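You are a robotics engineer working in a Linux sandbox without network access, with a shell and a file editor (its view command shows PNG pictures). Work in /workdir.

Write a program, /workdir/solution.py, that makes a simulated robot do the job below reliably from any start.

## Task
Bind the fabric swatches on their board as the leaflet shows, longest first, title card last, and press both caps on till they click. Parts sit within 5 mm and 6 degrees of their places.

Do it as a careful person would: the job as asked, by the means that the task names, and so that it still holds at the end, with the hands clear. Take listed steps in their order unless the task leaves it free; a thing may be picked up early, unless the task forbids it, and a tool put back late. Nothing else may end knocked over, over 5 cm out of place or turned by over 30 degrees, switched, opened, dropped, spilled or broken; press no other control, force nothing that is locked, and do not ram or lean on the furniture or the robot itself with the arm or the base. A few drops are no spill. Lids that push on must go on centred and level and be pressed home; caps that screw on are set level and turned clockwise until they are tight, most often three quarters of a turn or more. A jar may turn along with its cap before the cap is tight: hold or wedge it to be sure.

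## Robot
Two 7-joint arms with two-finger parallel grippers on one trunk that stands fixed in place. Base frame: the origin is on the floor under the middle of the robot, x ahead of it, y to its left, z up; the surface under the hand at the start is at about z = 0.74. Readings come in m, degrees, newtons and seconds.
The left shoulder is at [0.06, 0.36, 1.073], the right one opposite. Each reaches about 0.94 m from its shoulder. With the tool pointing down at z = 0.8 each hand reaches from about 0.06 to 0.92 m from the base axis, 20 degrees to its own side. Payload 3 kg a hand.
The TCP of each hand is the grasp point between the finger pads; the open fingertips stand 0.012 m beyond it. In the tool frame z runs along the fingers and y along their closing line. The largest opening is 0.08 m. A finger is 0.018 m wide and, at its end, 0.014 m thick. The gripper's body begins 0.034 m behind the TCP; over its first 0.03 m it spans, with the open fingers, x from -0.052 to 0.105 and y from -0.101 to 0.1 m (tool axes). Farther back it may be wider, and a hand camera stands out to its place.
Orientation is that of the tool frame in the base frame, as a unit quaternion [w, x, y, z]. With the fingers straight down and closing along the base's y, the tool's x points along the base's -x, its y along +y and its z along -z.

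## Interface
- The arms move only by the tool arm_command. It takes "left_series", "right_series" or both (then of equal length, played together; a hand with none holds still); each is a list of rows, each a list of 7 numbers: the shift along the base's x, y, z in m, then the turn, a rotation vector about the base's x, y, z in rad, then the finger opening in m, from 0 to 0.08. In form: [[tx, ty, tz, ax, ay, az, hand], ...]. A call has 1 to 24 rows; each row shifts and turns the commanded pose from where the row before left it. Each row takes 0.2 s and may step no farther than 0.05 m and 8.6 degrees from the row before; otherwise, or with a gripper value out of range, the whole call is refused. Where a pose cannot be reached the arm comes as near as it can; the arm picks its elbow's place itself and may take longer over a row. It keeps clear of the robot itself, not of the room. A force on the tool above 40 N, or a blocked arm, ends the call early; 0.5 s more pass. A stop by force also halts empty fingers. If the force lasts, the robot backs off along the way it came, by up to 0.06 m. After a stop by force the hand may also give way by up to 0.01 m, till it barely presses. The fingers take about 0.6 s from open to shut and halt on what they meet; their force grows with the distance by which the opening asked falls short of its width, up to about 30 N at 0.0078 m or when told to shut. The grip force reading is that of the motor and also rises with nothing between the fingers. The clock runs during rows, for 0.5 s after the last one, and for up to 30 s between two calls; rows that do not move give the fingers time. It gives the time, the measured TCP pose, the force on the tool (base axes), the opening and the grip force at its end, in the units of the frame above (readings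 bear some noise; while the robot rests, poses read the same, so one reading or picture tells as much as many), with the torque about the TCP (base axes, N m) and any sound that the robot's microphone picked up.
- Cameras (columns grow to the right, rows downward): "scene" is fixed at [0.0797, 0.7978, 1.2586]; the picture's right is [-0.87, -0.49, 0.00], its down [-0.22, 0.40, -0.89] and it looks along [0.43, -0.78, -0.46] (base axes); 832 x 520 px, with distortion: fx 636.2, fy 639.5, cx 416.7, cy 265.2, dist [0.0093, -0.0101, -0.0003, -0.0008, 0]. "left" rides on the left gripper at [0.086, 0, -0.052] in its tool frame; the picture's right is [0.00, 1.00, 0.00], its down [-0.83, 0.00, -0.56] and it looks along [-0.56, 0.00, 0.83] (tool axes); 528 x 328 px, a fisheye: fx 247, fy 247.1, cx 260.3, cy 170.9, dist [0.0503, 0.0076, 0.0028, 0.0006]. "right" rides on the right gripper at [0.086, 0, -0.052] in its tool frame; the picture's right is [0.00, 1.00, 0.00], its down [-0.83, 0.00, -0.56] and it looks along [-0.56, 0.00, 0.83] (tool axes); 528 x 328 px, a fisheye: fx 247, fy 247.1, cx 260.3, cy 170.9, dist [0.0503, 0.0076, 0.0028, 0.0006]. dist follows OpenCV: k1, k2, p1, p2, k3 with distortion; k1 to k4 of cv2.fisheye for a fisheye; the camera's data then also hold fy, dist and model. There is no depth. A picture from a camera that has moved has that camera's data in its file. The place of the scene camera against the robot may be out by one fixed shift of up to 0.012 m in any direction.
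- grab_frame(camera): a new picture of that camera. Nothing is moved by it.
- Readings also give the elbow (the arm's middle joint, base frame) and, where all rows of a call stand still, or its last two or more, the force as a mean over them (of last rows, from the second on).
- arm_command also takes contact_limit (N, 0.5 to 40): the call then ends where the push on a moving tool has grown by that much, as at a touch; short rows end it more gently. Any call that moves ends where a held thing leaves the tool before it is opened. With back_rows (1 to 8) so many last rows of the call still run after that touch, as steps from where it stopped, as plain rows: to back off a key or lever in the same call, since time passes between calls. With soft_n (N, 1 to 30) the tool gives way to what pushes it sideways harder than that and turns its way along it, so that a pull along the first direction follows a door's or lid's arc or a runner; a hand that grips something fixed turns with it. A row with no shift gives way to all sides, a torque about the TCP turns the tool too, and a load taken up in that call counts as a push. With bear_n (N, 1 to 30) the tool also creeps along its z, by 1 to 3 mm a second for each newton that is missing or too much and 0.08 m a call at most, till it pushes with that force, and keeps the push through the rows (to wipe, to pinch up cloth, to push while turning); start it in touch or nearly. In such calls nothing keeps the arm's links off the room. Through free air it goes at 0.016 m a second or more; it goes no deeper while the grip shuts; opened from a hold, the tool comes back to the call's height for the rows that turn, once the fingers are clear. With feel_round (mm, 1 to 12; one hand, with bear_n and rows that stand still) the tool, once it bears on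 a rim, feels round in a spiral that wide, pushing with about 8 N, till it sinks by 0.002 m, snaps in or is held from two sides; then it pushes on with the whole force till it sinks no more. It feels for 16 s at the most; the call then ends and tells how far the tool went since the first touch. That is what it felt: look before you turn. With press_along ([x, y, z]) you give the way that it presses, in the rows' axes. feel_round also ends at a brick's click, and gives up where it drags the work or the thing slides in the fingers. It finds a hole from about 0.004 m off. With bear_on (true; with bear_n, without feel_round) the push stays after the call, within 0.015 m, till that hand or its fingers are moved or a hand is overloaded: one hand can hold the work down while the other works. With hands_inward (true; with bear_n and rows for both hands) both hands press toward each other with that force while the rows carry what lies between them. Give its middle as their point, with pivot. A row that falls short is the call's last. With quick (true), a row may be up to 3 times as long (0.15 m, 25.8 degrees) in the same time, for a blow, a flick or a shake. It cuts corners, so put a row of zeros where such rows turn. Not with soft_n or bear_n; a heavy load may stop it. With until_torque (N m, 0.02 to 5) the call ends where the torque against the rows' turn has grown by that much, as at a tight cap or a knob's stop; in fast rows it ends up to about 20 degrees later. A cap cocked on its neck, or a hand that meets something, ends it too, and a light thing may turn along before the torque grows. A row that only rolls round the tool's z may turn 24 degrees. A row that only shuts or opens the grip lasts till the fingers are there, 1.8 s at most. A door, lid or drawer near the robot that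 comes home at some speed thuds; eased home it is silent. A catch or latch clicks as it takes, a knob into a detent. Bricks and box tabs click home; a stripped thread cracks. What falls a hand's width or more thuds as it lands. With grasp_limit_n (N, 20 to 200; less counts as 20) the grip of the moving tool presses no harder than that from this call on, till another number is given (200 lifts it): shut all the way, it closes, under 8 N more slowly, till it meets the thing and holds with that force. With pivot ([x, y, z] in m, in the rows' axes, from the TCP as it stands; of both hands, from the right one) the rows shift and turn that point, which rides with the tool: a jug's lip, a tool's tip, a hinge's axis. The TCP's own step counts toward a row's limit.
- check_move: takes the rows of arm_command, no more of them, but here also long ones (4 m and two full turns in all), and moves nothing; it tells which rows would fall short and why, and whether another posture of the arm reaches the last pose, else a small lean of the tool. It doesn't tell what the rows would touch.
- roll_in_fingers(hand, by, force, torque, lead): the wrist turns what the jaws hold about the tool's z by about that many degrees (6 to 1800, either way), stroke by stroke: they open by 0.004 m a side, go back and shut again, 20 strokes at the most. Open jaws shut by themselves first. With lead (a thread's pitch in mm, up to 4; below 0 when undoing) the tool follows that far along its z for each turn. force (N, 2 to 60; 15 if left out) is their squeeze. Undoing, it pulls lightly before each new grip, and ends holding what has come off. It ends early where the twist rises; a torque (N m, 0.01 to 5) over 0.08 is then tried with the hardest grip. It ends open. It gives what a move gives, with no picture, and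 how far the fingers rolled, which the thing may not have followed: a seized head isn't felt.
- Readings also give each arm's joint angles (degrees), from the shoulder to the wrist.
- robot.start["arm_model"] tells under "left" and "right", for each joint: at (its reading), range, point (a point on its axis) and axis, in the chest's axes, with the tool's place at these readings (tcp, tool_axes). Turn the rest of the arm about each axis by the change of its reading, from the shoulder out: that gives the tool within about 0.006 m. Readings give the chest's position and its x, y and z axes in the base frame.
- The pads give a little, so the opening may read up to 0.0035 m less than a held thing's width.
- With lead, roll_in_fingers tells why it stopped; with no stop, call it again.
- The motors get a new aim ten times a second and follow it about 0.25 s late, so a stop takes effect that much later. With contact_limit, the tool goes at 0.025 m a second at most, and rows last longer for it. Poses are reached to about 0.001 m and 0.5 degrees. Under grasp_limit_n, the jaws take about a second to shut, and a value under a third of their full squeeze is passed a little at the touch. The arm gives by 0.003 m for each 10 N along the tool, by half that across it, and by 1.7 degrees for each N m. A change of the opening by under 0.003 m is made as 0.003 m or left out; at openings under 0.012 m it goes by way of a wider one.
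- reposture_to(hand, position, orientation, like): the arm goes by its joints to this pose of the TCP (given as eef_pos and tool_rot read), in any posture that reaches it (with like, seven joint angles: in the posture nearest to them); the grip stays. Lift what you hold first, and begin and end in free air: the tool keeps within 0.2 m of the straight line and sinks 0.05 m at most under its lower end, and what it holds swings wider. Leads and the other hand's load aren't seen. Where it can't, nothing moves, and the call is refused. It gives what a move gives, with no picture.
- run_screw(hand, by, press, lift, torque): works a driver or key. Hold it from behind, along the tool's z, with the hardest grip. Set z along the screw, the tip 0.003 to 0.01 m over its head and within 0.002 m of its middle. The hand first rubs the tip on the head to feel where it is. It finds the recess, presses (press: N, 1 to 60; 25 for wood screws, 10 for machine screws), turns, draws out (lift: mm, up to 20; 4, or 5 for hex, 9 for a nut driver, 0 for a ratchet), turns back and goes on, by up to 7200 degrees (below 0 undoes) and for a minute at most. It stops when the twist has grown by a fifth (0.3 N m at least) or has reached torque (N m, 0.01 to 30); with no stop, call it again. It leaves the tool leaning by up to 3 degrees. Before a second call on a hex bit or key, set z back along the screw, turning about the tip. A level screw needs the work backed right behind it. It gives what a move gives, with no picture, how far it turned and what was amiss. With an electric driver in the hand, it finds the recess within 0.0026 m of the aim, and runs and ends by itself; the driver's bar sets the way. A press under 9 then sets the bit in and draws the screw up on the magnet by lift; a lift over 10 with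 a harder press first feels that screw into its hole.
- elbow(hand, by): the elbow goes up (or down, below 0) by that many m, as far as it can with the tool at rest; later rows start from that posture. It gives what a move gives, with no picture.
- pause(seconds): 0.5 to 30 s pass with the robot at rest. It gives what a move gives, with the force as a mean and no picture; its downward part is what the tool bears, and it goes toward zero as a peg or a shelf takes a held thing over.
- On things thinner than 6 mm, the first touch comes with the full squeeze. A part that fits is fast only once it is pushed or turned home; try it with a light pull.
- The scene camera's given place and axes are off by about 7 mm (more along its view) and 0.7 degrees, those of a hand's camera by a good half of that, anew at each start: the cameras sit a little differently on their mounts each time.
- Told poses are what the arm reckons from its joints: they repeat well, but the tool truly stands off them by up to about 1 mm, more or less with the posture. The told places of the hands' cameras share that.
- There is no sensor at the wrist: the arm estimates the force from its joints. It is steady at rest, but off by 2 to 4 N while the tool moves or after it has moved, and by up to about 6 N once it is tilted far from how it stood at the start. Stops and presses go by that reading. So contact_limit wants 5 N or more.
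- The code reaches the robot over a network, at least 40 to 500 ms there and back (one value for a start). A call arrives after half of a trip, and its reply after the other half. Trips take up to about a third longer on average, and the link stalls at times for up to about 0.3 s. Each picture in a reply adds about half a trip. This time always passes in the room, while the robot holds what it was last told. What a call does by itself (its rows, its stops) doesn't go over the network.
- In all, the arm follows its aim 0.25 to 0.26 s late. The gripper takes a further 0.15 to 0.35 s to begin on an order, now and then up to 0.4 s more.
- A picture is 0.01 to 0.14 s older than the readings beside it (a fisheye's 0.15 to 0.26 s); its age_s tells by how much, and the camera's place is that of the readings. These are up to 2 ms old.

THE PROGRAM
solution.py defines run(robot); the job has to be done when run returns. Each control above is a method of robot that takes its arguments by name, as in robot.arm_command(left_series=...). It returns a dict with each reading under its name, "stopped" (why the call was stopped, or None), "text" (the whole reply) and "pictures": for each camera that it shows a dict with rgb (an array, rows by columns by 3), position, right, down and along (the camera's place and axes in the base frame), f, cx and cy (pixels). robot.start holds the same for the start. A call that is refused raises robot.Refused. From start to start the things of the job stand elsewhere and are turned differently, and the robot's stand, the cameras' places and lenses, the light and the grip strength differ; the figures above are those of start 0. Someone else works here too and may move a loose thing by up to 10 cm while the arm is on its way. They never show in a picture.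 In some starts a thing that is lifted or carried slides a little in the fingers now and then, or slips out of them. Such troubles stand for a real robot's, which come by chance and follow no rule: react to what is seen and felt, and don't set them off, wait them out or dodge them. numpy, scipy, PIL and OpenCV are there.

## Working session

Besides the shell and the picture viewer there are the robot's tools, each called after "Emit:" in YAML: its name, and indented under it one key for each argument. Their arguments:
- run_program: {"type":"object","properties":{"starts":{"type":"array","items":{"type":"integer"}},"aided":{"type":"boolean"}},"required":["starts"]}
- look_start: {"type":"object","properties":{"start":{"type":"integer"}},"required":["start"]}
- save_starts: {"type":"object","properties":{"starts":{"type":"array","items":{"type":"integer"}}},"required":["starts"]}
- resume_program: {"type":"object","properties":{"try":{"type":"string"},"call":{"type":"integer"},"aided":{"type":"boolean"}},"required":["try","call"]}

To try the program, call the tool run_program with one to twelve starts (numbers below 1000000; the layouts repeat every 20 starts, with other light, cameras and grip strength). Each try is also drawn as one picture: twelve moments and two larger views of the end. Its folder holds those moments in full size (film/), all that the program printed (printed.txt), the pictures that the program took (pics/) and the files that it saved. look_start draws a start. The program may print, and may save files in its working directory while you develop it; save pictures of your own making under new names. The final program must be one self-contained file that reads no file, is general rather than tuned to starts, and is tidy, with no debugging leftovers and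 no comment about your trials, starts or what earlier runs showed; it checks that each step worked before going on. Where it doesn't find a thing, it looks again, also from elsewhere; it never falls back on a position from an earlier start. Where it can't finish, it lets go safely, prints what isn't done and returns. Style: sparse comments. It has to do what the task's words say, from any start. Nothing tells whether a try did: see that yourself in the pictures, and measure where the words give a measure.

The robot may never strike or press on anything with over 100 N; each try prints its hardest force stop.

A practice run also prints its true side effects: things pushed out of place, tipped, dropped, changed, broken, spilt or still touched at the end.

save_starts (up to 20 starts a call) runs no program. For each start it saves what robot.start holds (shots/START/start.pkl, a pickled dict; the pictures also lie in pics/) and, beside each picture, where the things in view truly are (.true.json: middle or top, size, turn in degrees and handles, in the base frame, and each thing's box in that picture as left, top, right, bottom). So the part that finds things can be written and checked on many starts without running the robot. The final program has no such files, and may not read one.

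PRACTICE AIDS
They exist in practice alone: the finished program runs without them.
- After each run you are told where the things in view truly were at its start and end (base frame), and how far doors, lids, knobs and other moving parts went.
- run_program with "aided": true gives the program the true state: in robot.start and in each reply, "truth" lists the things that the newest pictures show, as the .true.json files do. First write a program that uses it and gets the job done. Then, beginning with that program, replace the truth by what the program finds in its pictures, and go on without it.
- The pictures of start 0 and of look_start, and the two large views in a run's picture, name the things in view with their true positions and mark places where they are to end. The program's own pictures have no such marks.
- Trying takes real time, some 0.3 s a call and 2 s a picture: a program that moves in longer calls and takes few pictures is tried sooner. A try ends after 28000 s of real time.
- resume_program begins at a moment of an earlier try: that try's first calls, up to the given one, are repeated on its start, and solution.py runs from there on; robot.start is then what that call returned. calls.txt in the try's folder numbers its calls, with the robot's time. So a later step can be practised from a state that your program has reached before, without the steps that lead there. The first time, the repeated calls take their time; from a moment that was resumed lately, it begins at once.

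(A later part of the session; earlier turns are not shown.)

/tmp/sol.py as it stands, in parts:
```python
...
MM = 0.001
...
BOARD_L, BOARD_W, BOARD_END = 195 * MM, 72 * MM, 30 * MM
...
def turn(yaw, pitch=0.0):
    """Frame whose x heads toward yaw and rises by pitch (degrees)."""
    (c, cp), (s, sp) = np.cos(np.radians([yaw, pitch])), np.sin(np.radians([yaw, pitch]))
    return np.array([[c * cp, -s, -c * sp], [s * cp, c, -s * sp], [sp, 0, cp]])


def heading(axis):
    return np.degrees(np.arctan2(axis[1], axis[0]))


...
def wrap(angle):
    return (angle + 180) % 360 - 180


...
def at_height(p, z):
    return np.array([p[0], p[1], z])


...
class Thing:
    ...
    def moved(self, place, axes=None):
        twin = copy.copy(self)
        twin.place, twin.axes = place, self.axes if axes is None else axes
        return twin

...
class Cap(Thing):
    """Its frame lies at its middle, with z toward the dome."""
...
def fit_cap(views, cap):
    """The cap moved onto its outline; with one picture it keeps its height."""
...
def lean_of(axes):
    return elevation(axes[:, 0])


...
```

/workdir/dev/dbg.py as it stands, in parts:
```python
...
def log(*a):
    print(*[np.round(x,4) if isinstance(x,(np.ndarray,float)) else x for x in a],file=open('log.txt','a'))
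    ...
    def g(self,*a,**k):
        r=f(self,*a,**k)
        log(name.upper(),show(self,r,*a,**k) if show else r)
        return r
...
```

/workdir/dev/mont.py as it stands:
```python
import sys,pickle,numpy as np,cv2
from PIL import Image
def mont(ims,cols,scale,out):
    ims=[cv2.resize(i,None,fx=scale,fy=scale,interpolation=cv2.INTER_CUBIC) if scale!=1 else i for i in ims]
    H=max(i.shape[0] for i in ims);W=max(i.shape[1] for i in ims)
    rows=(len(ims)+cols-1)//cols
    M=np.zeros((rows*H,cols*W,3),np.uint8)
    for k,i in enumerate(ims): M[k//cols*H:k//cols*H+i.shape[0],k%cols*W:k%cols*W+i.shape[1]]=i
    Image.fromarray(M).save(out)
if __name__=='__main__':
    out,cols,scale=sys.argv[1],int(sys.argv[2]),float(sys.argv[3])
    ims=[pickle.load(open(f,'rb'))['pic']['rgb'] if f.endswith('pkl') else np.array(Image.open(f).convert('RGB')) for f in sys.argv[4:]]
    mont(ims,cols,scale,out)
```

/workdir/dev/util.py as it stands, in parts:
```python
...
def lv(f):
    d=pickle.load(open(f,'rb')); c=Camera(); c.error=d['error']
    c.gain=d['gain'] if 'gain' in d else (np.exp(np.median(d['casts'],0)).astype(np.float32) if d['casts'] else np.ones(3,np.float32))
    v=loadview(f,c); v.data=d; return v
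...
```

```bash
cat > /tmp/t15.py <<'E'
import sys,re; sys.path.insert(0,'/workdir/dev')
from util import *
for pat in sys.argv[1:]:
  for r in sorted(glob.glob(f'/workdir/runs/{pat}_start*')):
    L=open(r+'/log.txt').read().split('\n'); caps=False; capped=0; board=None; first=True
    for i,l in enumerate(L):
        caps|=l.startswith('EXAMINE_CAP')
        if l.startswith('SET_CAP True'): capped+=1
        if l.startswith('PICK_CAP True'): first=True
        m=re.match(r'  board \(\[([-\d.]+), ([-\d.]+), 802.0\], ([-\d.]+), ([-\d.]+)',l)
        if m: board=[float(x) for x in m.groups()]
        if caps and "'contact_limit': 7}" in l:
            f=[x for x in L[i-3:i] if 'look' in x]
            if not f: continue
            v=lv(r+'/'+f[-1].split()[1]); 
            C=[t for t in v.truth if 'cap' in t['name']]; B=[t for t in v.truth if 'board' in t['name']]
            if not C or not B: continue
            c=min(C,key=lambda t:np.linalg.norm(t['centre']-v.tcp)); b=B[0]; F=turn(b['yaw']+90)
            post=np.array(b['centre'])+F[:,0]*(BOARD_L/2-BOARD_END)+F[:,1]*0.016*(1-2*capped)
            hd=heading(v.axes[:,1])+90; H=turn(hd)
            est=np.array([board[0],board[1],802])*MM+turn(board[2])[:,1]*board[3]/2*MM*(1-2*capped)
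            rg=[x for x in L[i-2:i] if 'REGARD' in x][-1]
            rr=lambda x: np.round(np.asarray(x)[:2]*1000,1).tolist()
            print(r[-11:],v.data['cam'][0],'1st' if first else '   ',capped,'MISS' if 'STOP' in l else 'ok  ','hd %4.0f ln %3.0f'%(wrap(hd),lean_of(v.axes)),'hold',rg.split('CAP')[1],'true',np.round((c['centre']-v.tcp)@H*1000,1).tolist(),'tilt',c['tilt'],'post err',rr((est-post)@H),'cap-post',rr((c['centre']-post)@H))
            first=False
E
cd /workdir; python /tmp/t15.py 024 017
```

```text
024_start40 l 1st 0 ok   hd  -26 ln   5 hold  [-0.3, -0.0, -6.5] true [0.8, -0.9, -6.9] tilt 0 post err [-1.5, 0.3] cap-post [-0.2, -0.6]
024_start40 l 1st 1 ok   hd  -35 ln   5 hold  [-0.5, 0.3, -6.6] true [0.6, -0.5, -7.3] tilt 0 post err [-1.0, 0.5] cap-post [0.4, -0.5]
024_start41 r 1st 0 MISS hd   39 ln   5 hold  [-0.1, 0.4, -6.9] true [1.6, 0.0, -6.3] tilt 0 post err [0.1, 0.2] cap-post [1.8, -0.2]
024_start41 r     0 ok   hd   39 ln   5 hold  [-0.1, 0.4, -6.9] true [1.2, -0.3, -6.8] tilt 3 post err [0.1, 0.6] cap-post [3.2, -0.0]
024_start41 r     0 ok   hd   39 ln   5 hold  [-0.1, 0.4, -6.9] true [0.9, 0.0, -7.6] tilt 2 post err [-0.1, 0.2] cap-post [-1.0, -0.5]
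024_start41 r 1st 1 ok   hd  -43 ln   5 hold  [-0.4, -0.3, -14.5] true [0.3, 0.3, -14.8] tilt 2 post err [-0.2, -1.4] cap-post [0.3, -1.1]
024_start42 l 1st 0 MISS hd   27 ln   5 hold  [0.3, -0.7, -6.1] true [-0.9, -0.4, -6.4] tilt 1 post err [1.3, -1.5] cap-post [0.6, -2.0]
024_start42 l     0 MISS hd   27 ln   5 hold  [0.3, -0.7, -6.1] true [-0.5, 0.5, -5.8] tilt 1 post err [1.1, -1.7] cap-post [2.4, -0.7]
024_start42 l     0 ok   hd   27 ln   5 hold  [0.3, -0.7, -6.1] true [-0.5, -0.3, -6.2] tilt 3 post err [1.6, -1.5] cap-post [-1.2, -1.1]
024_start42 r 1st 1 ok   hd   43 ln   5 hold  [-0.1, -0.9, -6.5] true [0.0, -0.1, -6.0] tilt 1 post err [0.1, -0.2] cap-post [0.4, 0.5]
024_start43 l 1st 0 MISS hd  -29 ln   5 hold  [-0.4, 0.2, -8.0] true [0.4, -0.3, -5.6] tilt 0 post err [2.3, 0.1] cap-post [3.0, -0.5]
024_start43 l     0 MISS hd  -38 ln   5 hold  [-0.4, 0.2, -8.0] true [1.0, -0.6, -6.0] tilt 1 post err [2.1, 0.5] cap-post [5.8, -0.3]
024_start43 l     0 ok   hd  -38 ln   5 hold  [-0.4, 0.2, -8.0] true [1.1, -0.1, -5.9] tilt 1 post err [2.2, 0.5] cap-post [1.6, 0.2]
024_start43 r 1st 1 ok   hd  -41 ln   5 hold  [0.2, -1.3, -6.6] true [0.5, 0.4, -6.5] tilt 1 post err [-0.1, -1.0] cap-post [0.2, 0.7]
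024_start44 r 1st 0 ok   hd   24 ln   5 hold  [0.4, -1.1, -6.4] true [1.0, 0.7, -6.0] tilt 0 post err [-1.1, -1.5] cap-post [-0.7, -0.2]
024_start44 r 1st 1 ok   hd   42 ln   5 hold  [0.1, -1.2, -6.7] true [0.2, 0.5, -6.3] tilt 0 post err [-0.6, -0.3] cap-post [-0.6, 1.2]
024_start45 r 1st 0 MISS hd   20 ln   5 hold  [0.1, -0.3, -6.4] true [0.3, 0.8, -5.1] tilt 1 post err [1.3, -0.6] cap-post [1.6, 0.7]
024_start45 r     0 MISS hd   30 ln   5 hold  [0.1, -0.3, -6.4] true [-0.3, 0.2, -5.5] tilt 1 post err [1.2, -0.6] cap-post [2.5, -0.1]
024_start45 r     0 ok   hd   30 ln   5 hold  [0.1, -0.3, -6.4] true [-0.3, 0.1, -5.6] tilt 1 post err [1.4, -0.6] cap-post [-1.1, -0.3]
024_start45 l 1st 1 ok   hd  -39 ln   5 hold  [0.3, 1.2, -5.8] true [0.2, -0.1, -5.6] tilt 0 post err [-1.1, 1.9] cap-post [-0.9, 0.8]
024_start46 r 1st 0 ok   hd  -16 ln   5 hold  [0.6, 0.2, -7.2] true [0.6, 0.2, -7.0] tilt 0 post err [0.4, 0.4] cap-post [0.4, -0.1]
024_start46 l 1st 1 ok   hd  -30 ln   5 hold  [0.1, 0.5, -7.4] true [0.7, 0.2, -7.1] tilt 0 post err [-0.6, -0.3] cap-post [0.2, -0.7]
024_start47 l 1st 0 MISS hd   26 ln   5 hold  [-0.9, -0.9, -8.5] true [1.1, -0.3, -7.0] tilt 0 post err [1.1, 0.1] cap-post [3.5, 1.3]
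024_start47 l     0 MISS hd   26 ln   5 hold  [-0.9, -1.0, -8.5] true [1.3, 0.2, -6.4] tilt 0 post err [1.3, 0.1] cap-post [5.7, 1.3]
024_start47 l     0 ok   hd   26 ln   5 hold  [-0.9, -0.9, -8.5] true [1.3, 0.1, -6.1] tilt 1 post err [1.4, -0.0] cap-post [1.7, -0.0]
024_start47 l     0 MISS hd   26 ln   5 hold  [-0.9, -1.0, -8.5] true [0.8, 0.6, -7.2] tilt 1 post err [1.6, -0.4] cap-post [4.4, 3.1]
024_start47 l     0 ok   hd   26 ln   5 hold  [-0.9, -1.0, -8.5] true [0.7, -0.1, -6.7] tilt 1 post err [1.5, -0.1] cap-post [2.2, -1.3]
024_start47 l     0 MISS hd   26 ln   5 hold  [-0.9, -0.9, -8.5] true [0.9, -0.2, -6.5] tilt 1 post err [1.7, -0.4] cap-post [2.6, 1.8]
024_start47 l     0 MISS hd   26 ln   5 hold  [-0.9, -0.9, -8.5] true [1.3, -0.7, -6.4] tilt 1 post err [1.8, -0.3] cap-post [5.3, -1.8]
024_start47 r 1st 0 ok   hd   44 ln   5 hold  [-0.9, -1.6, -6.1] true [-0.4, 0.8, -6.2] tilt 0 post err [-0.7, -0.9] cap-post [-0.5, 1.6]
024_start47 r 1st 1 ok   hd   33 ln   5 hold  [-0.6, -1.5, -5.4] true [-0.7, 1.1, -5.8] tilt 1 post err [-1.4, -2.2] cap-post [-1.6, 0.4]
024_start48 l 1st 0 MISS hd   21 ln   5 hold  [-0.1, -1.5, -6.5] true [0.9, -0.4, -6.3] tilt 0 post err [-1.6, 0.5] cap-post [-0.3, 1.4]
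024_start48 l     0 MISS hd   21 ln   5 hold  [-0.1, -1.4, -6.5] true [1.7, -0.1, -7.0] tilt 0 post err [-1.0, -0.3] cap-post [2.8, 1.2]
024_start48 l     0 MISS hd   21 ln   5 hold  [-0.1, -1.4, -6.5] true [1.5, -0.3, -6.3] tilt 6 post err [-0.9, 0.4] cap-post [-1.3, 1.7]
024_start48 l     0 MISS hd   21 ln   5 hold  [-0.1, -1.4, -6.5] true [1.5, -0.2, -6.4] tilt 7 post err [-1.1, 0.1] cap-post [1.3, 2.9]
024_start48 l     0 MISS hd   21 ln   5 hold  [-0.1, -1.4, -6.5] true [0.9, 0.1, -6.4] tilt 7 post err [-0.7, 0.8] cap-post [-0.7, 0.4]
024_start48 l     0 MISS hd   21 ln   5 hold  [-1.4, -0.6, -6.5] true [0.9, -0.4, -6.4] tilt 6 post err [-1.3, 0.7] cap-post [0.0, 2.3]
024_start48 l     0 MISS hd   21 ln   5 hold  [-1.5, -0.6, -6.5] true [0.8, -0.1, -6.5] tilt 7 post err [-1.4, 0.5] cap-post [2.1, -0.6]
024_start48 l 1st 0 ok   hd   21 ln   5 hold  [0.0, -1.0, -6.7] true [0.5, -0.5, -7.2] tilt 0 post err [-1.2, 0.7] cap-post [-0.7, 0.4]
024_start48 r 1st 1 ok   hd   44 ln  23 hold  [-0.7, 0.3, -8.5] true [-1.3, 0.7, -10.4] tilt 0 post err [0.6, -0.1] cap-post [-0.4, 0.3]
024_start49 r 1st 0 ok   hd -121 ln -14 hold  [0.1, -1.0, -6.8] true [0.1, -0.4, -7.3] tilt 1 post err [-0.2, -0.3] cap-post [-0.3, 0.4]
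024_start49 r 1st 1 ok   hd   47 ln  14 hold  [0.4, -0.0, -7.3] true [0.3, -0.0, -8.2] tilt 0 post err [-0.0, 0.0] cap-post [0.3, -0.4]
/017_start1 l 1st 0 ok   hd   23 ln  14 hold  [1.3, 0.4, -7.3] true [1.5, 0.5, -7.6] tilt 4 post err [-0.1, 0.9] cap-post [-0.1, 1.1]
/017_start1 r 1st 1 ok   hd  -43 ln   5 hold  [-0.2, 0.4, -5.9] true [-0.5, -0.1, -6.2] tilt 0 post err [-0.1, 0.1] cap-post [-0.4, -0.3]
017_start12 r 1st 0 ok   hd   23 ln   5 hold  [-0.9, -0.2, -7.4] true [0.1, -0.2, -7.0] tilt 0 post err [-0.1, -1.6] cap-post [1.1, -1.5]
017_start12 l 1st 1 MISS hd   95 ln   5 hold  [1.4, -0.6, -5.4] true [-0.5, 0.3, -6.3] tilt 0 post err [-0.0, -0.6] cap-post [-1.7, 1.3]
017_start12 l     1 ok   hd   65 ln   5 hold  [2.5, -0.4, -5.4] true [-0.8, 0.4, -7.5] tilt 1 post err [0.4, -0.8] cap-post [-0.8, -0.2]
017_start15 l 1st 0 MISS hd  -16 ln   5 hold  [-5.1, 0.8, -6.1] true [-7.5, -0.2, -7.8] tilt 5 post err [0.3, 0.8] cap-post [-2.3, 0.2]
017_start15 l     0 ok   hd  -27 ln   5 hold  [-5.8, 0.8, -6.1] true [-7.5, -0.4, -7.5] tilt 5 post err [0.0, 1.3] cap-post [0.8, 0.2]
017_start15 l 1st 1 ok   hd  -34 ln   5 hold  [-1.4, 0.6, -5.9] true [-0.5, -0.1, -6.6] tilt 0 post err [-0.6, 1.7] cap-post [0.0, 1.1]
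017_start16 r 1st 0 ok   hd   28 ln  23 hold  [-0.1, 0.9, -7.8] true [-1.8, 0.6, -8.2] tilt 1 post err [0.1, 1.4] cap-post [-0.7, 1.3]
017_start16 l 1st 1 ok   hd  -37 ln  14 hold  [-0.8, 0.2, -7.4] true [1.2, 0.6, -6.4] tilt 0 post err [-0.4, -0.2] cap-post [1.1, 0.6]
017_start19 l 1st 0 ok   hd   12 ln  32 hold  [0.5, -0.5, -8.2] true [-0.1, 0.2, -8.9] tilt 0 post err [0.3, -1.1] cap-post [-0.2, -0.4]
017_start19 r 1st 1 ok   hd   31 ln   5 hold  [0.2, -1.1, -6.3] true [0.2, -0.3, -6.3] tilt 0 post err [0.3, -0.1] cap-post [0.0, 0.4]
/017_start9 r 1st 0 ok   hd -122 ln -13 hold  [-2.4, 0.5, -8.4] true [0.4, 0.3, -7.8] tilt 0 post err [0.7, 1.1] cap-post [2.8, 0.5]
/017_start9 r     0 MISS hd -122 ln -13 hold  [-1.8, 0.5, -8.4] true [0.3, -0.1, -7.4] tilt 0 post err [0.3, -0.2] cap-post [3.8, -1.1]
/017_start9 r     0 ok   hd -122 ln -14 hold  [-1.4, 0.9, -8.4] true [-0.1, 0.4, -7.9] tilt 0 post err [-0.4, -0.3] cap-post [-1.1, -0.7]
/017_start9 r 1st 1 ok   hd   46 ln  14 hold  [-1.1, -0.2, -8.5] true [-0.3, -0.4, -7.6] tilt 0 post err [-0.1, 0.2] cap-post [0.3, 0.2]
```

```bash
cd /workdir; grep -E "CALIB|board \(|PLAN_|EXAMINE|REGARD_CAP" runs/024_start43/log.txt | cut -c1-170 | head -70; awk '/^PLAN_CAP/{f=1} f{print; n++} n>52{exit}' runs/024_start41/log.txt | cut -c1-170
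```

```text
CALIBRATE ('left', True, [0.08, 0.03, -0.16], [1.2, 3.1, 4.5])
CALIBRATE ('right', True, [-0.12, 0.15, 0.18], [-0.2, 2.3, -0.8])
  board ([690.8, 8.4, 802.0], 14.2, 32.0, 0.9)
  board ([688.5, 8.2, 802.0], 13.3, 32.0, 0.9)
PLAN_CARD 0 right pos [-35.0, 0.0, 2.0] lean 12.0 roll 0.0 yaw 0.0 op 0.072 at [706.9, -213.4, 756.0] yaw 1 pitch 0 roll 0 sup 0.00 | err [-0.1, -1.0, 0.5] true tilt 0
  board ([689.0, 8.3, 802.0], 14.1, 31.8, 0.9)
  board ([688.9, 8.0, 802.0], 13.7, 32.4, 0.9)
PLAN_CARD 1 left pos [-35.0, 0.0, 2.0] lean 12.0 roll 0.0 yaw 0.0 op 0.072 at [669.2, 267.5, 756.0] yaw -6 pitch 0 roll 0 sup 0.00 | err [1.1, -0.5, 0.5] true tilt 0
  board ([691.1, 8.4, 802.0], 14.0, 32.3, 0.9)
  board ([690.9, 8.2, 802.0], 13.9, 32.2, 0.9)
PLAN_CARD 2 right pos [-35.0, 0.0, 2.0] lean 20.0 roll 0.0 yaw -0.0 op 0.072 at [642.8, 95.1, 756.0] yaw -6 pitch 0 roll 0 sup 0.00 | err [1.2, -0.9, 0.5] true tilt 0
  board ([689.4, 7.8, 802.0], 14.1, 32.4, 0.8)
  board ([689.1, 7.6, 802.0], 13.8, 32.3, 0.7)
PLAN_CARD 3 right pos [-29.0, -0.0, 2.0] lean 12.0 roll 0.0 yaw 0.0 op 0.072 at [688.0, -388.2, 756.0] yaw 1 pitch 0 roll 0 sup 0.00 | err [-0.5, -1.0, 0.5] true tilt 0
  board ([689.0, 7.5, 802.0], 14.0, 32.5, 0.8)
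  board ([689.5, 7.2, 802.0], 13.6, 32.0, 0.8)
PLAN_CARD 4 left pos [-35.0, 0.0, 2.7] lean 4.0 roll 0.0 yaw -0.0 op 0.072 at [656.1, 356.4, 756.0] yaw -6 pitch 0 roll 0 sup 0.00 | err [1.3, -1.2, 0.5] true tilt 0
  board ([691.3, 7.8, 802.0], 13.8, 32.4, 0.8)
  board ([691.3, 7.6, 802.0], 13.7, 32.3, 0.8)
PLAN_CARD 5 left pos [-49.0, 0.0, 2.0] lean 20.0 roll 0.0 yaw 0.0 op 0.072 at [667.2, -127.5, 756.0] yaw 1 pitch 0 roll 0 sup 0.00 | err [-0.3, -1.3, 0.5] true tilt 0
  board ([691.2, 7.3, 802.0], 13.7, 32.1, 0.7)
  board ([691.0, 7.5, 802.0], 13.7, 32.2, 0.8)
PLAN_CARD 6 right pos [-42.0, -0.0, 2.0] lean 20.0 roll 0.0 yaw 0.0 op 0.072 at [622.3, 184.8, 756.0] yaw -6 pitch 0 roll 0 sup 0.00 | err [1.5, -1.4, 0.5] true tilt 0
  board ([689.8, 6.9, 802.0], 13.8, 32.4, 0.7)
  board ([689.3, 7.2, 802.0], 13.3, 32.2, 0.8)
PLAN_CARD 7 right pos [-35.0, 0.0, 2.0] lean 12.0 roll 0.0 yaw 0.0 op 0.072 at [655.8, -301.6, 756.0] yaw 1 pitch 0 roll 0 sup 0.00 | err [-0.7, -1.0, 0.5] true tilt 0
  board ([689.2, 6.9, 802.0], 13.7, 32.7, 0.7)
  board ([689.2, 7.2, 802.0], 13.8, 32.5, 0.8)
EXAMINE_CAP at [437.8, 233.8, 748.2] dome -180/0 sup 0.86 | err [1.8, -1.2, 0.2] true tilt 0 yaw -121
PLAN_CAP left hd 80 lean 5 op 0.034 off [0.0, 0.0, 6.3]
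REGARD_CAP [-0.4, 0.2, -8.0]
  board ([691.5, 7.6, 802.0], 14.0, 31.5, 0.9)
REGARD_CAP [-0.4, 0.2, -8.0]
REGARD_CAP [-0.4, 0.2, -8.0]
  board ([691.4, 7.7, 802.0], 14.1, 31.5, 0.8)
REGARD_CAP [-0.4, 0.2, -8.0]
REGARD_CAP [-0.4, 0.2, -8.0]
  board ([691.5, 7.6, 802.0], 14.1, 31.5, 0.8)
REGARD_CAP [-0.4, 0.2, -8.0]
EXAMINE_CAP at [493.3, -280.8, 748.1] dome -180/0 sup 0.85 | err [-0.7, -0.8, 0.1] true tilt 0 yaw 31
PLAN_CAP right hd -50 lean 5 op 0.034 off [0.0, 0.0, 6.3]
REGARD_CAP [0.2, -1.2, -6.6]
  board ([689.8, 6.4, 802.0], 14.0, 32.0, 0.9)
REGARD_CAP [0.2, -1.3, -6.6]
  board ([684.8, 3.0, 802.0], 10.0, 32.0, 0.7)
PLAN_CAP right hd 10 lean 5 op 0.034 off [0.0, 0.0, 6.3]
  play r 9  -> [0.4849, -0.0095, 0.8401] hd 10 ln 5 F [2.3, 1.4, 1.4] op 0.0343 t 439.3   
  look v080.pkl
  play r 3  -> [0.5361, -0.0017, 0.8397] hd 10 ln 5 F [-0.6, -0.5, 0.4] op 0.0343 t 441.4   
  play r 3 {'contact_limit': 9} -> [0.5357, -0.0007, 0.7797] hd 10 ln 5 F [0.6, -0.9, 1.9] op 0.0343 t 445.0   
  look v081.pkl
  play r 7 {'contact_limit': 9} -> [0.536, -0.0013, 0.7546] hd 10 ln 5 F [1.5, 0.1, 3.0] op 0.0343 t 448.6   
  play r 4 {'grasp_limit_n': 25} -> [0.536, -0.0013, 0.7547] hd 10 ln 5 F [1.5, 0.0, 3.0] op 0.0157 t 451.1   
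  look v082.pkl
  play r 4  -> [0.5359, -0.0012, 0.8394] hd 10 ln 5 F [0.8, -0.2, -0.3] op 0.0157 t 453.5   
PICK_CAP True
  play r 9  -> [0.7284, -0.0642, 0.8356] hd 39 ln 5 F [1.0, 0.0, 1.2] op 0.0157 t 456.3   
  look v083.pkl
REGARD_CAP [-0.1, 0.4, -6.9]
  board ([745.4, 0.4, 802.0], -0.2, 31.7, 0.8)
  play r 4  -> [0.7458, 0.0161, 0.8224] hd 39 ln 5 F [1.3, 0.1, 1.0] op 0.0157 t 458.7   
  play r 1  -> [0.7458, 0.016, 0.8203] hd 39 ln 5 F [1.2, 0.0, 1.7] op 0.0157 t 459.9   
  look v084.pkl
REGARD_CAP [-0.1, 0.4, -6.9]
  play r 5 {'contact_limit': 7} -> [0.746, 0.0159, 0.8154] hd 39 ln 5 F [-0.9, -0.1, 0.1] op 0.0157 t 462.4 STOP the force on the tool changed by as much as w  
  play r 9  -> [0.7294, -0.0637, 0.8352] hd 39 ln 5 F [0.8, 1.2, 2.7] op 0.0157 t 465.2   
  look v085.pkl
REGARD_CAP [-0.1, 0.4, -6.9]
  board ([745.0, 0.6, 802.0], -0.6, 31.9, 0.8)
  play r 4  -> [0.747, 0.0177, 0.8229] hd 39 ln 5 F [1.0, -0.9, -0.2] op 0.0157 t 467.6   
  play r 1  -> [0.7469, 0.0175, 0.8198] hd 39 ln 5 F [1.7, -0.3, 2.6] op 0.0157 t 468.7   
  look v086.pkl
REGARD_CAP [-0.1, 0.4, -6.9]
  play r 5 {'contact_limit': 7} -> [0.7475, 0.0178, 0.8154] hd 39 ln 5 F [0.5, -1.9, 8.0] op 0.0157 t 471.3   
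  play r 9  -> [0.7282, -0.0647, 0.8302] hd 39 ln 5 F [1.7, 0.3, 0.4] op 0.0157 t 474.1   
STRAIGHTEN right
  play r 17  -> [0.58, -0.4407, 0.9201] hd -35 ln 5 F [2.2, 0.2, 1.0] op 0.0157 t 478.6   
  play r 15  -> [0.7282, -0.063, 0.8342] hd 39 ln 5 F [1.4, -0.1, 1.9] op 0.0157 t 484.6   
  look v087.pkl
REGARD_CAP [-0.1, 0.4, -6.9]
  board ([745.1, 0.2, 802.0], -0.8, 31.8, 0.8)
  play r 4  -> [0.7448, 0.0147, 0.8228] hd 39 ln 5 F [1.6, 0.8, 1.1] op 0.0157 t 487.1   
  play r 1  -> [0.7444, 0.0139, 0.8199] hd 39 ln 5 F [0.3, -0.2, 1.1] op 0.0157 t 488.2   
  play r 1  -> [0.7435, 0.015, 0.8198] hd 39 ln 5 F [0.5, -1.5, 1.5] op 0.0157 t 489.3   
  play r 1  -> [0.7436, 0.0149, 0.8199] hd 39 ln 5 F [0.5, -1.5, 1.5] op 0.0157 t 490.4   
  play r 1  -> [0.745, 0.0148, 0.8196] hd 39 ln 5 F [0.5, -0.5, 1.2] op 0.0157 t 491.6   
  play r 1  -> [0.7443, 0.0144, 0.8206] hd 39 ln 5 F [0.8, 0.8, 0.1] op 0.0157 t 492.7   
  look v088.pkl
REGARD_CAP [-0.1, 0.4, -6.9]
  play r 5 {'contact_limit': 7} -> [0.7445, 0.0149, 0.8113] hd 39 ln 5 F [0.4, 0.7, 1.0] op 0.0157 t 495.3   
  play r 6 {'contact_limit': 14} -> [0.7447, 0.015, 0.8076] hd 39 ln 5 F [-0.9, -0.1, 1.7] op 0.0157 t 497.3 STOP the force on the tool changed by as much as w ['heard: s
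  play r 4  -> [0.7448, 0.0151, 0.8076] hd 39 ln 5 F [0.5, 0.8, 1.0] op 0.0255 t 499.4   
  play r 7  -> [0.7006, -0.0203, 0.8348] hd 39 ln 5 F [1.8, 0.9, 1.9] op 0.0255 t 501.7   
  look v089.pkl
  board None
PRESS_CAP True
SET_CAP True
  play r 13  -> [0.4671, -0.0639, 0.8349] hd 25 ln 4 F [0.7, 0.8, 2.0] op 0.0255 t 505.9   
```

```bash
cat > /tmp/t16.py <<'E'
import sys,re; sys.path.insert(0,'/workdir/dev')
from util import *
rr=lambda x: '[%5.1f %5.1f %5.1f]'%tuple(np.asarray(x)*1000)
for pat in sys.argv[1:]:
  for r in sorted(glob.glob(f'/workdir/runs/{pat}_start*')):
    L=open(r+'/log.txt').read().split('\n')
    for i,l in enumerate(L):
        if not l.startswith('PICK_CAP True'): continue
        fs=[x.split()[1] for x in L[i-12:i] if 'look' in x][-3:]
        V=[lv(r+'/'+f) for f in fs]
        tc=[np.array(min([t for t in v.truth if 'cap' in t['name']],key=lambda t:np.linalg.norm(t['centre']-V[2].tcp))['centre']) for v in V]
        H=turn(heading(V[2].axes[:,1])+90)
        c=Cap(at_height(tc[0],0.748),turn(0))
        a=fit_cap(V[:1],c); b=fit_cap(V[1:2],c); ab=fit_cap(V[:2],a); g=fit_cap(V[2:],ab.moved(at_height(ab.place,0.748)))
        print(r[-11:],V[0].data['cam'][0],'hd %4.0f'%wrap(heading(H[:,0])),'v1',rr((a.place-c.place)@H),'v2',rr((b.place-c.place)@H),'tri',rr((ab.place-c.place)@H),'grip',rr((g.place-at_height(tc[2],0.748))@H),'true hold',rr((tc[2]-V[2].tcp)@H),'moved',rr((tc[2]-tc[0])@H))
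E
cd /workdir; python /tmp/t16.py 024
```

```text
024_start40 l hd    0 v1 [ -0.8   0.5   0.0] v2 [ -0.6   0.1   0.0] tri [ -0.9   0.3  -0.1] grip [ -1.2   0.2   0.0] true hold [  0.6  -0.3  -6.8] moved [  0.0   0.0   0.0]
024_start40 l hd   30 v1 [ -0.7   0.7   0.0] v2 [ -0.5   0.5   0.0] tri [ -0.8   0.6  -0.4] grip [ -0.9   1.0   0.0] true hold [  0.2  -0.7  -6.7] moved [  0.0   0.0   0.0]
024_start41 r hd   10 v1 [ -1.1   0.1   0.0] v2 [ -0.6  -0.1   0.0] tri [ -1.2  -0.0  -0.7] grip [ -1.0   0.2  -0.0] true hold [  1.0   0.1  -6.7] moved [  0.0   0.0   0.0]
024_start41 r hd    0 v1 [ -0.8  -0.1   0.0] v2 [ -0.3   0.1   0.0] tri [ -0.9   0.0  -0.7] grip [ -0.8  -0.3  -0.0] true hold [  0.3   0.4  -6.6] moved [  0.0   1.0   0.0]
024_start42 l hd    0 v1 [  0.6  -0.5  -0.0] v2 [  1.1  -0.5  -0.0] tri [  0.7  -0.5  -0.4] grip [  0.8  -1.1  -0.0] true hold [ -0.4   0.5  -6.1] moved [  0.0   0.0   0.0]
024_start42 r hd  -30 v1 [  0.4  -0.7  -0.0] v2 [  0.8  -1.4  -0.0] tri [  0.1  -1.1  -0.8] grip [  0.6  -0.4  -0.0] true hold [ -0.6  -0.4  -6.4] moved [ -0.4  -1.4   0.0]
024_start43 l hd   80 v1 [ -1.3  -1.6   0.0] v2 [ -0.9  -1.8   0.0] tri [ -1.4  -1.7  -0.5] grip [ -0.6  -0.7  -0.0] true hold [  0.4  -0.3  -6.5] moved [ -0.6  -2.1   0.0]
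024_start43 r hd  -50 v1 [ -0.2  -1.1   0.0] v2 [  0.0  -0.9  -0.0] tri [ -0.3  -1.0  -0.4] grip [ -0.4  -1.1  -0.0] true hold [  0.6  -0.2  -6.6] moved [  0.1  -1.4   0.0]
024_start44 r hd    0 v1 [ -0.7  -1.5   0.0] v2 [ -0.3  -1.5   0.0] tri [ -0.7  -1.5  -0.4] grip [ -0.7  -1.6  -0.0] true hold [  1.0   0.5  -6.4] moved [ -0.0  -1.0   0.0]
024_start44 r hd   10 v1 [ -0.2  -1.3   0.0] v2 [  0.1  -1.6  -0.0] tri [ -0.3  -1.5  -0.5] grip [  0.1  -1.8  -0.0] true hold [  0.1   0.6  -6.5] moved [ -0.2  -1.0   0.0]
024_start45 r hd    0 v1 [  0.4   0.3  -0.0] v2 [  0.9   0.0  -0.0] tri [  0.1   0.1  -0.9] grip [  0.6  -0.7  -0.0] true hold [  0.0   0.4  -6.1] moved [  0.0   1.0   0.0]
024_start45 l hd   30 v1 [  0.6   1.4  -0.0] v2 [  0.4   1.7  -0.0] tri [  0.7   1.6   0.5] grip [ -0.8   1.6   0.0] true hold [  0.1  -0.4  -6.5] moved [  0.5   0.9   0.0]
024_start46 r hd   10 v1 [  0.0   0.6  -0.0] v2 [  0.6   0.1  -0.0] tri [ -0.1   0.4  -0.7] grip [  0.5   0.3  -0.0] true hold [  0.7  -0.1  -6.7] moved [  0.0   0.0   0.0]
024_start46 l hd    0 v1 [ -0.8   0.0   0.0] v2 [ -0.3   0.2   0.0] tri [ -0.9   0.1  -0.7] grip [ -0.5   0.3  -0.0] true hold [  1.0   0.1  -7.1] moved [  0.0   0.0   0.0]
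024_start47 l hd   70 v1 [ -0.9  -2.0   0.0] v2 [ -0.3  -2.0   0.0] tri [ -1.0  -2.0  -0.3] grip [ -5.0   0.1   0.0] true hold [  1.2   0.2  -6.8] moved [ -0.3  -2.2   0.0]
024_start47 r hd    0 v1 [ -0.3  -2.1   0.0] v2 [  0.0  -2.1  -0.0] tri [ -0.3  -2.1  -0.4] grip [ -1.0  -2.1   0.0] true hold [ -0.5   0.3  -6.6] moved [ -0.0  -2.0   0.0]
024_start47 r hd   10 v1 [  0.1  -2.5  -0.0] v2 [  0.1  -2.4  -0.0] tri [  0.2  -2.4   0.1] grip [ -0.3  -1.9   0.0] true hold [ -1.2   0.2  -6.0] moved [ -0.3  -2.0   0.0]
024_start48 l hd   -0 v1 [ -1.2  -0.4   0.0] v2 [ -1.1  -0.9   0.0] tri [ -1.2  -0.8  -0.1] grip [ -1.8  -0.8   0.0] true hold [  1.1  -0.7  -7.0] moved [  0.0  -1.0   0.0]
024_start48 l hd    0 v1 [ -1.0   0.1   0.0] v2 [ -1.0  -0.6   0.0] tri [ -1.0  -0.3  -0.0] grip [ -1.6  -0.6   0.0] true hold [  1.0  -0.4  -7.2] moved [ -0.0  -1.0   0.0]
024_start48 r hd  -10 v1 [  0.3   0.8  -0.0] v2 [ -0.8   0.2   0.0] tri [  0.7   0.4   3.1] grip [ -1.0   0.2   0.0] true hold [ -1.6   0.2 -11.6] moved [ -0.2   1.0   0.0]
024_start49 r hd  160 v1 [  0.5  -0.2  -0.0] v2 [  0.2  -0.0  -0.0] tri [  0.7  -0.1   0.3] grip [ -1.1  -0.2   0.0] true hold [ -0.1  -0.9  -7.4] moved [  0.3  -0.9   0.0]
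024_start49 r hd  -30 v1 [ -0.7  -0.4   0.0] v2 [ -1.0  -0.5   0.0] tri [ -0.6  -0.4   0.7] grip [ -1.2  -0.5   0.0] true hold [  1.0   0.5  -8.0] moved [  0.0   0.0   0.0]
```

```bash
cd /workdir/dev; wc -l p*.py; cat mk.sh; cat p1_head.py p2_view.py
```

```text
  123 p1_head.py
  172 p2_view.py
  211 p3_cards.py
  224 p4_brass.py
  241 p5_hand.py
  182 p6_scene.py
  594 p7_job.py
 1747 total
#!/bin/bash
# mk.sh extra files...: builds solution.py from the parts plus extras
cd /workdir/dev; cat p[0-9]_*.py "$@" > ../solution.py
"""Binds the fabric swatches on their board, longest first, title card last, and presses both caps on."""
import copy

import cv2
import numpy as np
from scipy.optimize import linear_sum_assignment
from scipy.spatial import cKDTree
from scipy.spatial.transform import Rotation

MM = 0.001
UP = np.array([0.0, 0.0, 1.0])
NOTHING = np.empty((0, 3))
TABLE = 0.74
CARRY = TABLE + 0.1
OPEN_TABLE, MID_TABLE = np.array([[0.40, -0.40], [0.72, 0.46]]), np.array([0.55, 0, TABLE])
LEAFLET_SLOPE = 0.5

LENGTHS = np.array([168, 153, 138, 123, 108, 93, 78, 63]) * MM
TITLE = len(LENGTHS) - 1
WIDTH, THICK, HOLE_R, HOLE_GAP, MARGIN = 56 * MM, 5 * MM, 3.25 * MM, 32 * MM, 13 * MM
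BACKING = 54.4 * MM
HOLES = np.array([[0, HOLE_GAP / 2, 0], [0, -HOLE_GAP / 2, 0]])
ON_REST, SPINE_TOP = TABLE + 16 * MM, TABLE + 5 * MM

BOARD_L, BOARD_W, BOARD_END = 195 * MM, 72 * MM, 30 * MM
BOARD_TOP, POST_TOP, POST_R = TABLE + 12 * MM, TABLE + 62 * MM, 2.25 * MM
WOOD, VIVID = np.array([0.27, -0.45]), 0.13

# A cap's profile as (height over its middle, radius), and the height of its middle when it is home.
CAP_R, CAP_H = 8.2 * MM, 16 * MM
CAP_PROFILE = np.array([(8.4, 2), (7.4, 5.5), (5.4, 8.15), (-7, 8.15), (-7.8, 7.3)]) * MM
CAP_HOME = TABLE + 60 * MM


def turn(yaw, pitch=0.0):
    """Frame whose x heads toward yaw and rises by pitch (degrees)."""
    (c, cp), (s, sp) = np.cos(np.radians([yaw, pitch])), np.sin(np.radians([yaw, pitch]))
    return np.array([[c * cp, -s, -c * sp], [s * cp, c, -s * sp], [sp, 0, cp]])


def heading(axis):
    return np.degrees(np.arctan2(axis[1], axis[0]))


def elevation(axis):
    return np.degrees(np.arctan2(axis[2], np.hypot(axis[0], axis[1])))


def wrap(angle):
    return (angle + 180) % 360 - 180


def spin(vector):
    return Rotation.from_rotvec(vector).as_matrix()


def at_height(p, z):
    return np.array([p[0], p[1], z])


def apart(a, b):
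    return float(np.hypot(a[0] - b[0], a[1] - b[1]))


def lattice(xs, ys, zs=(0.0,)):
    return np.stack(np.meshgrid(xs, ys, zs, indexing="ij"), -1).reshape(-1, 3)


def patch(x0, x1, half_width, z, step=4 * MM):
    xs = np.linspace(x0, x1, int((x1 - x0) / step) + 2)
    return lattice(xs, np.linspace(-half_width, half_width, int(2 * half_width / step) + 2), [z])


def circle(count):
    angles = np.arange(count) * 2 * np.pi / count
    return np.stack([np.cos(angles), np.sin(angles), np.zeros(count)], 1)


def ramp(x, low, high):
    return np.clip((x - low) / (high - low), 0, 1)


class Thing:
    """A loose part with a pose, in the base frame or, while it is held, in the tool's."""

    face_down = False

    def __init__(self, place, axes):
        self.place, self.axes, self.support = place, axes, 0.0

    @property
    def yaw(self):
        return heading(self.axes[:, 0])

    @property
    def tilt(self):
        return 90 - elevation(self.axes[:, 2])

    def points(self, local):
        return self.place + np.asarray(local) @ self.axes.T

    def moved(self, place, axes=None):
        twin = copy.copy(self)
        twin.place, twin.axes = place, self.axes if axes is None else axes
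        return twin

    def held_by(self, tcp, axes):
        return self.moved((self.place - tcp) @ axes, axes.T @ self.axes)

    def carried_by(self, tcp, axes):
        return self.moved(tcp + axes @ self.place, axes @ self.axes)

    def tool_pose(self, place, axes):
        """Pose of the hand that brings this held thing to the given pose."""
        tool = axes @ self.axes.T
        return place - tool @ self.place, tool

    def gaps(self, points):
        """Level distances of the points from it; below 0 over and under it."""
        ways = circle(16) @ turn(self.yaw).T
        return (points @ ways.T - (self.corners() @ ways.T).max(0)).max(1)


# ---------------------------------------------------------------- pictures

class Camera:
    """What has been learnt of one hand camera: its mounting error and its colour cast."""

    def __init__(self):
        self.error = np.zeros(6)
        self.gain = np.ones(3, np.float32)
        self.casts = []
        self.sightings = []

    def learn_cast(self, view):
        points = lattice(np.arange(0.36, 0.76, 0.01), np.arange(-0.45, 0.55, 0.01), [TABLE])
        raw = view.pick(view.rgb, points[view.sees(points)])
        raw = raw[(raw.min(1) > 25) & (raw.max(1) < 250)]
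        if len(raw) < 200:
            return
        chroma = np.log(raw / raw[:, 1:2])
        mode = np.median(chroma, 0)
        for radius in (0.15, 0.08, 0.05):
            near = np.linalg.norm(chroma - mode, axis=1) < radius
            if near.any():
                mode = chroma[near].mean(0)
        self.casts.append(mode)
        self.gain = np.exp(np.median(self.casts, 0)).astype(np.float32)

    def calibrate(self):
        """Fits the mounting error to the holes of cards that were seen on their rests from several places."""
        def misses(error):
            self.error = error
            out = [error[:3] / np.radians(0.4), error[3:] / (4 * MM)]
            for group in self.sightings:
                seen = np.array([view.hit(pixels, ON_REST)[:, :2] for view, pixels, _ in group])
                sigma = np.array([s for _, _, s in group])
                loose = np.hypot(sigma, 0.25 * MM)
                middles, gaps = seen.mean(1), seen[:, 0] - seen[:, 1]
                gap = np.average(gaps, 0, sigma ** -2)
                out.append(((middles - np.average(middles, 0, loose ** -2)) / loose[:, None]).ravel())
                out.append(((gaps - gap * HOLE_GAP / np.linalg.norm(gap)) / sigma[:, None]).ravel())
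            return np.concatenate(out)

        error = self.error
        for scale in (30, 8, 3, 2, 2):
            miss = misses(error)
            slope = np.array([misses(error + step) - miss for step in 1e-5 * np.eye(6)]).T / 1e-5
            weight = 1 / np.sqrt(1 + (miss / scale) ** 2)
            weight[:6] = 1
            error = error - np.linalg.lstsq(slope * weight[:, None], miss * weight, rcond=None)[0]
        self.error = error
        places = [np.array([view.hit(pixels, ON_REST).mean(0) for view, pixels, _ in group]) for group in self.sightings]
        return float(np.percentile(np.concatenate([np.linalg.norm(p - p.mean(0), axis=1) for p in places]), 90))


class View:
    """A hand camera's picture, with the pose of the hand that took it."""

    def __init__(self, picture, camera, tcp, axes, opening):
        self.camera, self.tcp, self.axes = camera, tcp, axes
        self.rgb = np.asarray(picture["rgb"], np.float32)
        self.told_place = np.array(picture["position"], float)
        self.told_axes = Rotation.from_matrix(np.array([picture[k] for k in ("right", "down", "along")]).T).as_matrix()
        self.focal = np.array([picture["f"], picture["fy"]])
        self.middle = np.array([picture["cx"], picture["cy"]])
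        self.lens = np.array(picture["dist"], float)
        self.clear = self._clear_part(opening)

    @property
    def place(self):
        return self.told_place + self.told_axes @ self.camera.error[3:]

    @property
    def frame(self):
        return self.told_axes @ spin(self.camera.error[:3])

    def _stretch(self, angle):
        return 1 + sum(k * angle ** (2 * i + 2) for i, k in enumerate(self.lens))

    def project(self, points):
        q = (points - self.place) @ self.frame
        off = np.hypot(q[..., 0], q[..., 1]) + 1e-12
        angle = np.arctan2(off, q[..., 2])
        return q[..., :2] * (angle * self._stretch(angle) / off)[..., None] * self.focal + self.middle

    def hit(self, pixels, z):
        """Where the pixels' rays meet the level plane at z."""
        m = (pixels - self.middle) / self.focal
        angle = off = np.linalg.norm(m, axis=-1, keepdims=True) + 1e-12
        for _ in range(8):
            angle = off / self._stretch(angle)
        ray = np.concatenate([m * np.sin(angle) / off, np.cos(angle)], -1) @ self.frame.T
        return self.place + ray * (z - self.place[2]) / ray[..., 2:]

    def _clear_part(self, opening):
        rows, cols = np.indices(self.rgb.shape[:2])
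        clear = (np.hypot(cols - self.middle[0], rows - self.middle[1]) < 1.1 * self.focal[0]).astype(np.uint8)
        clear[:2] = clear[-2:] = clear[:, :2] = clear[:, -2:] = 0
        for side in (-1, 1):
            pad = lattice([-0.011, 0.011], side * (opening / 2 + np.array([-0.001, 0.017])), [-0.011, 0.012])
            root = lattice([-0.013, 0.013], side * (opening / 2 + np.array([0.008, 0.03])), [-0.04, -0.022])
            heel = lattice([-0.02, 0.023], side * np.array([0.045, 0.105]), [-0.06, -0.035])
            for part in (pad, np.vstack([root, pad[(pad[:, 2] < 0) & (abs(pad[:, 1]) > opening / 2)]]), heel):
                self._blank(clear, self.tcp + part @ self.axes.T)
        return clear

    def _blank(self, clear, corners):
        cv2.fillConvexPoly(clear, cv2.convexHull(np.round(self.project(corners)).astype(np.int32)), 0)

    def without(self, *bodies):
        """The same picture, leaving out what the convex bodies with these corners hide."""
        twin = copy.copy(self)
        twin.clear = self.clear.copy()
        for corners in bodies:
            self._blank(twin.clear, corners)
        return twin

    def pick(self, image, points, how=cv2.INTER_LINEAR):
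        pixels = self.project(points).astype(np.float32).reshape(-1, 2)
        count = len(pixels)
        grid = np.resize(pixels, (count // 512 + 1, 512, 2))
        values = cv2.remap(image, grid, None, how, borderMode=cv2.BORDER_CONSTANT)
        return values.reshape(-1, *image.shape[2:])[:count].reshape(points.shape[:-1] + image.shape[2:])

    def sees(self, points):
        return self.pick(self.clear, points, cv2.INTER_NEAREST) > 0

    def colour(self, points):
        """Colours at the points, balanced so that the table is grey."""
        return np.maximum(self.pick(self.rgb, points, cv2.INTER_CUBIC), 0) / self.camera.gain

    def yellowness(self):
        return -chroma(cv2.GaussianBlur(self.rgb, (0, 0), 0.7) / self.camera.gain)[..., 1]

    def grain(self, points):
        """Size of a pixel on a level surface at the points."""
        reach = np.linalg.norm(points - self.place, axis=-1)
        return reach / self.focal[0] * np.sqrt(reach / np.maximum(self.place[2] - points[..., 2], MM))


def chroma(colour):
    """Logarithms of red and blue over green."""
    logs = np.log(colour + 6)
    return np.stack([logs[..., 0] - logs[..., 1], logs[..., 2] - logs[..., 1]], -1)


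def level_grid(centre, half_x, half_y, step, z):
    xs, ys = centre[0] + np.arange(-half_x, half_x, step), centre[1] + np.arange(-half_y, half_y, step)
    return lattice(xs, ys, [z]).reshape(len(xs), len(ys), 3)


def peaks(score, floor, spacing):
    top = cv2.dilate(score, np.ones((spacing, spacing), np.uint8))
    found = np.argwhere((score >= top) & (score > floor))
    return sorted(map(tuple, found), key=lambda at: -score[at])


def ring(radius):
    half = int(np.ceil(radius)) + 1
    rows, cols = np.indices((2 * half + 1, 2 * half + 1)) - half
    return (abs(np.hypot(rows, cols) - radius) < 0.6).astype(np.uint8)


def best_step(strength, offsets):
    """Place and height of the peak of each row, preferring those near offset 0."""
    at = np.argmax((strength * np.exp(-0.8 * (offsets / offsets[-1]) ** 2))[:, 1:-1], 1) + 1
    rows = np.arange(len(at))
    for _ in range(3):
        at = np.clip(at + np.argmax([strength[rows, at + k] for k in (-1, 0, 1)], 0) - 1, 1, len(offsets) - 2)
    a, b, c = (strength[rows, at + k] for k in (-1, 0, 1))
    shift = np.clip(0.5 * (a - c) / np.minimum(a - 2 * b + c, -1e-9), -1, 1)
    return offsets[at] + shift * (offsets[1] - offsets[0]), np.where((b >= a) & (b >= c), b, 0)
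```

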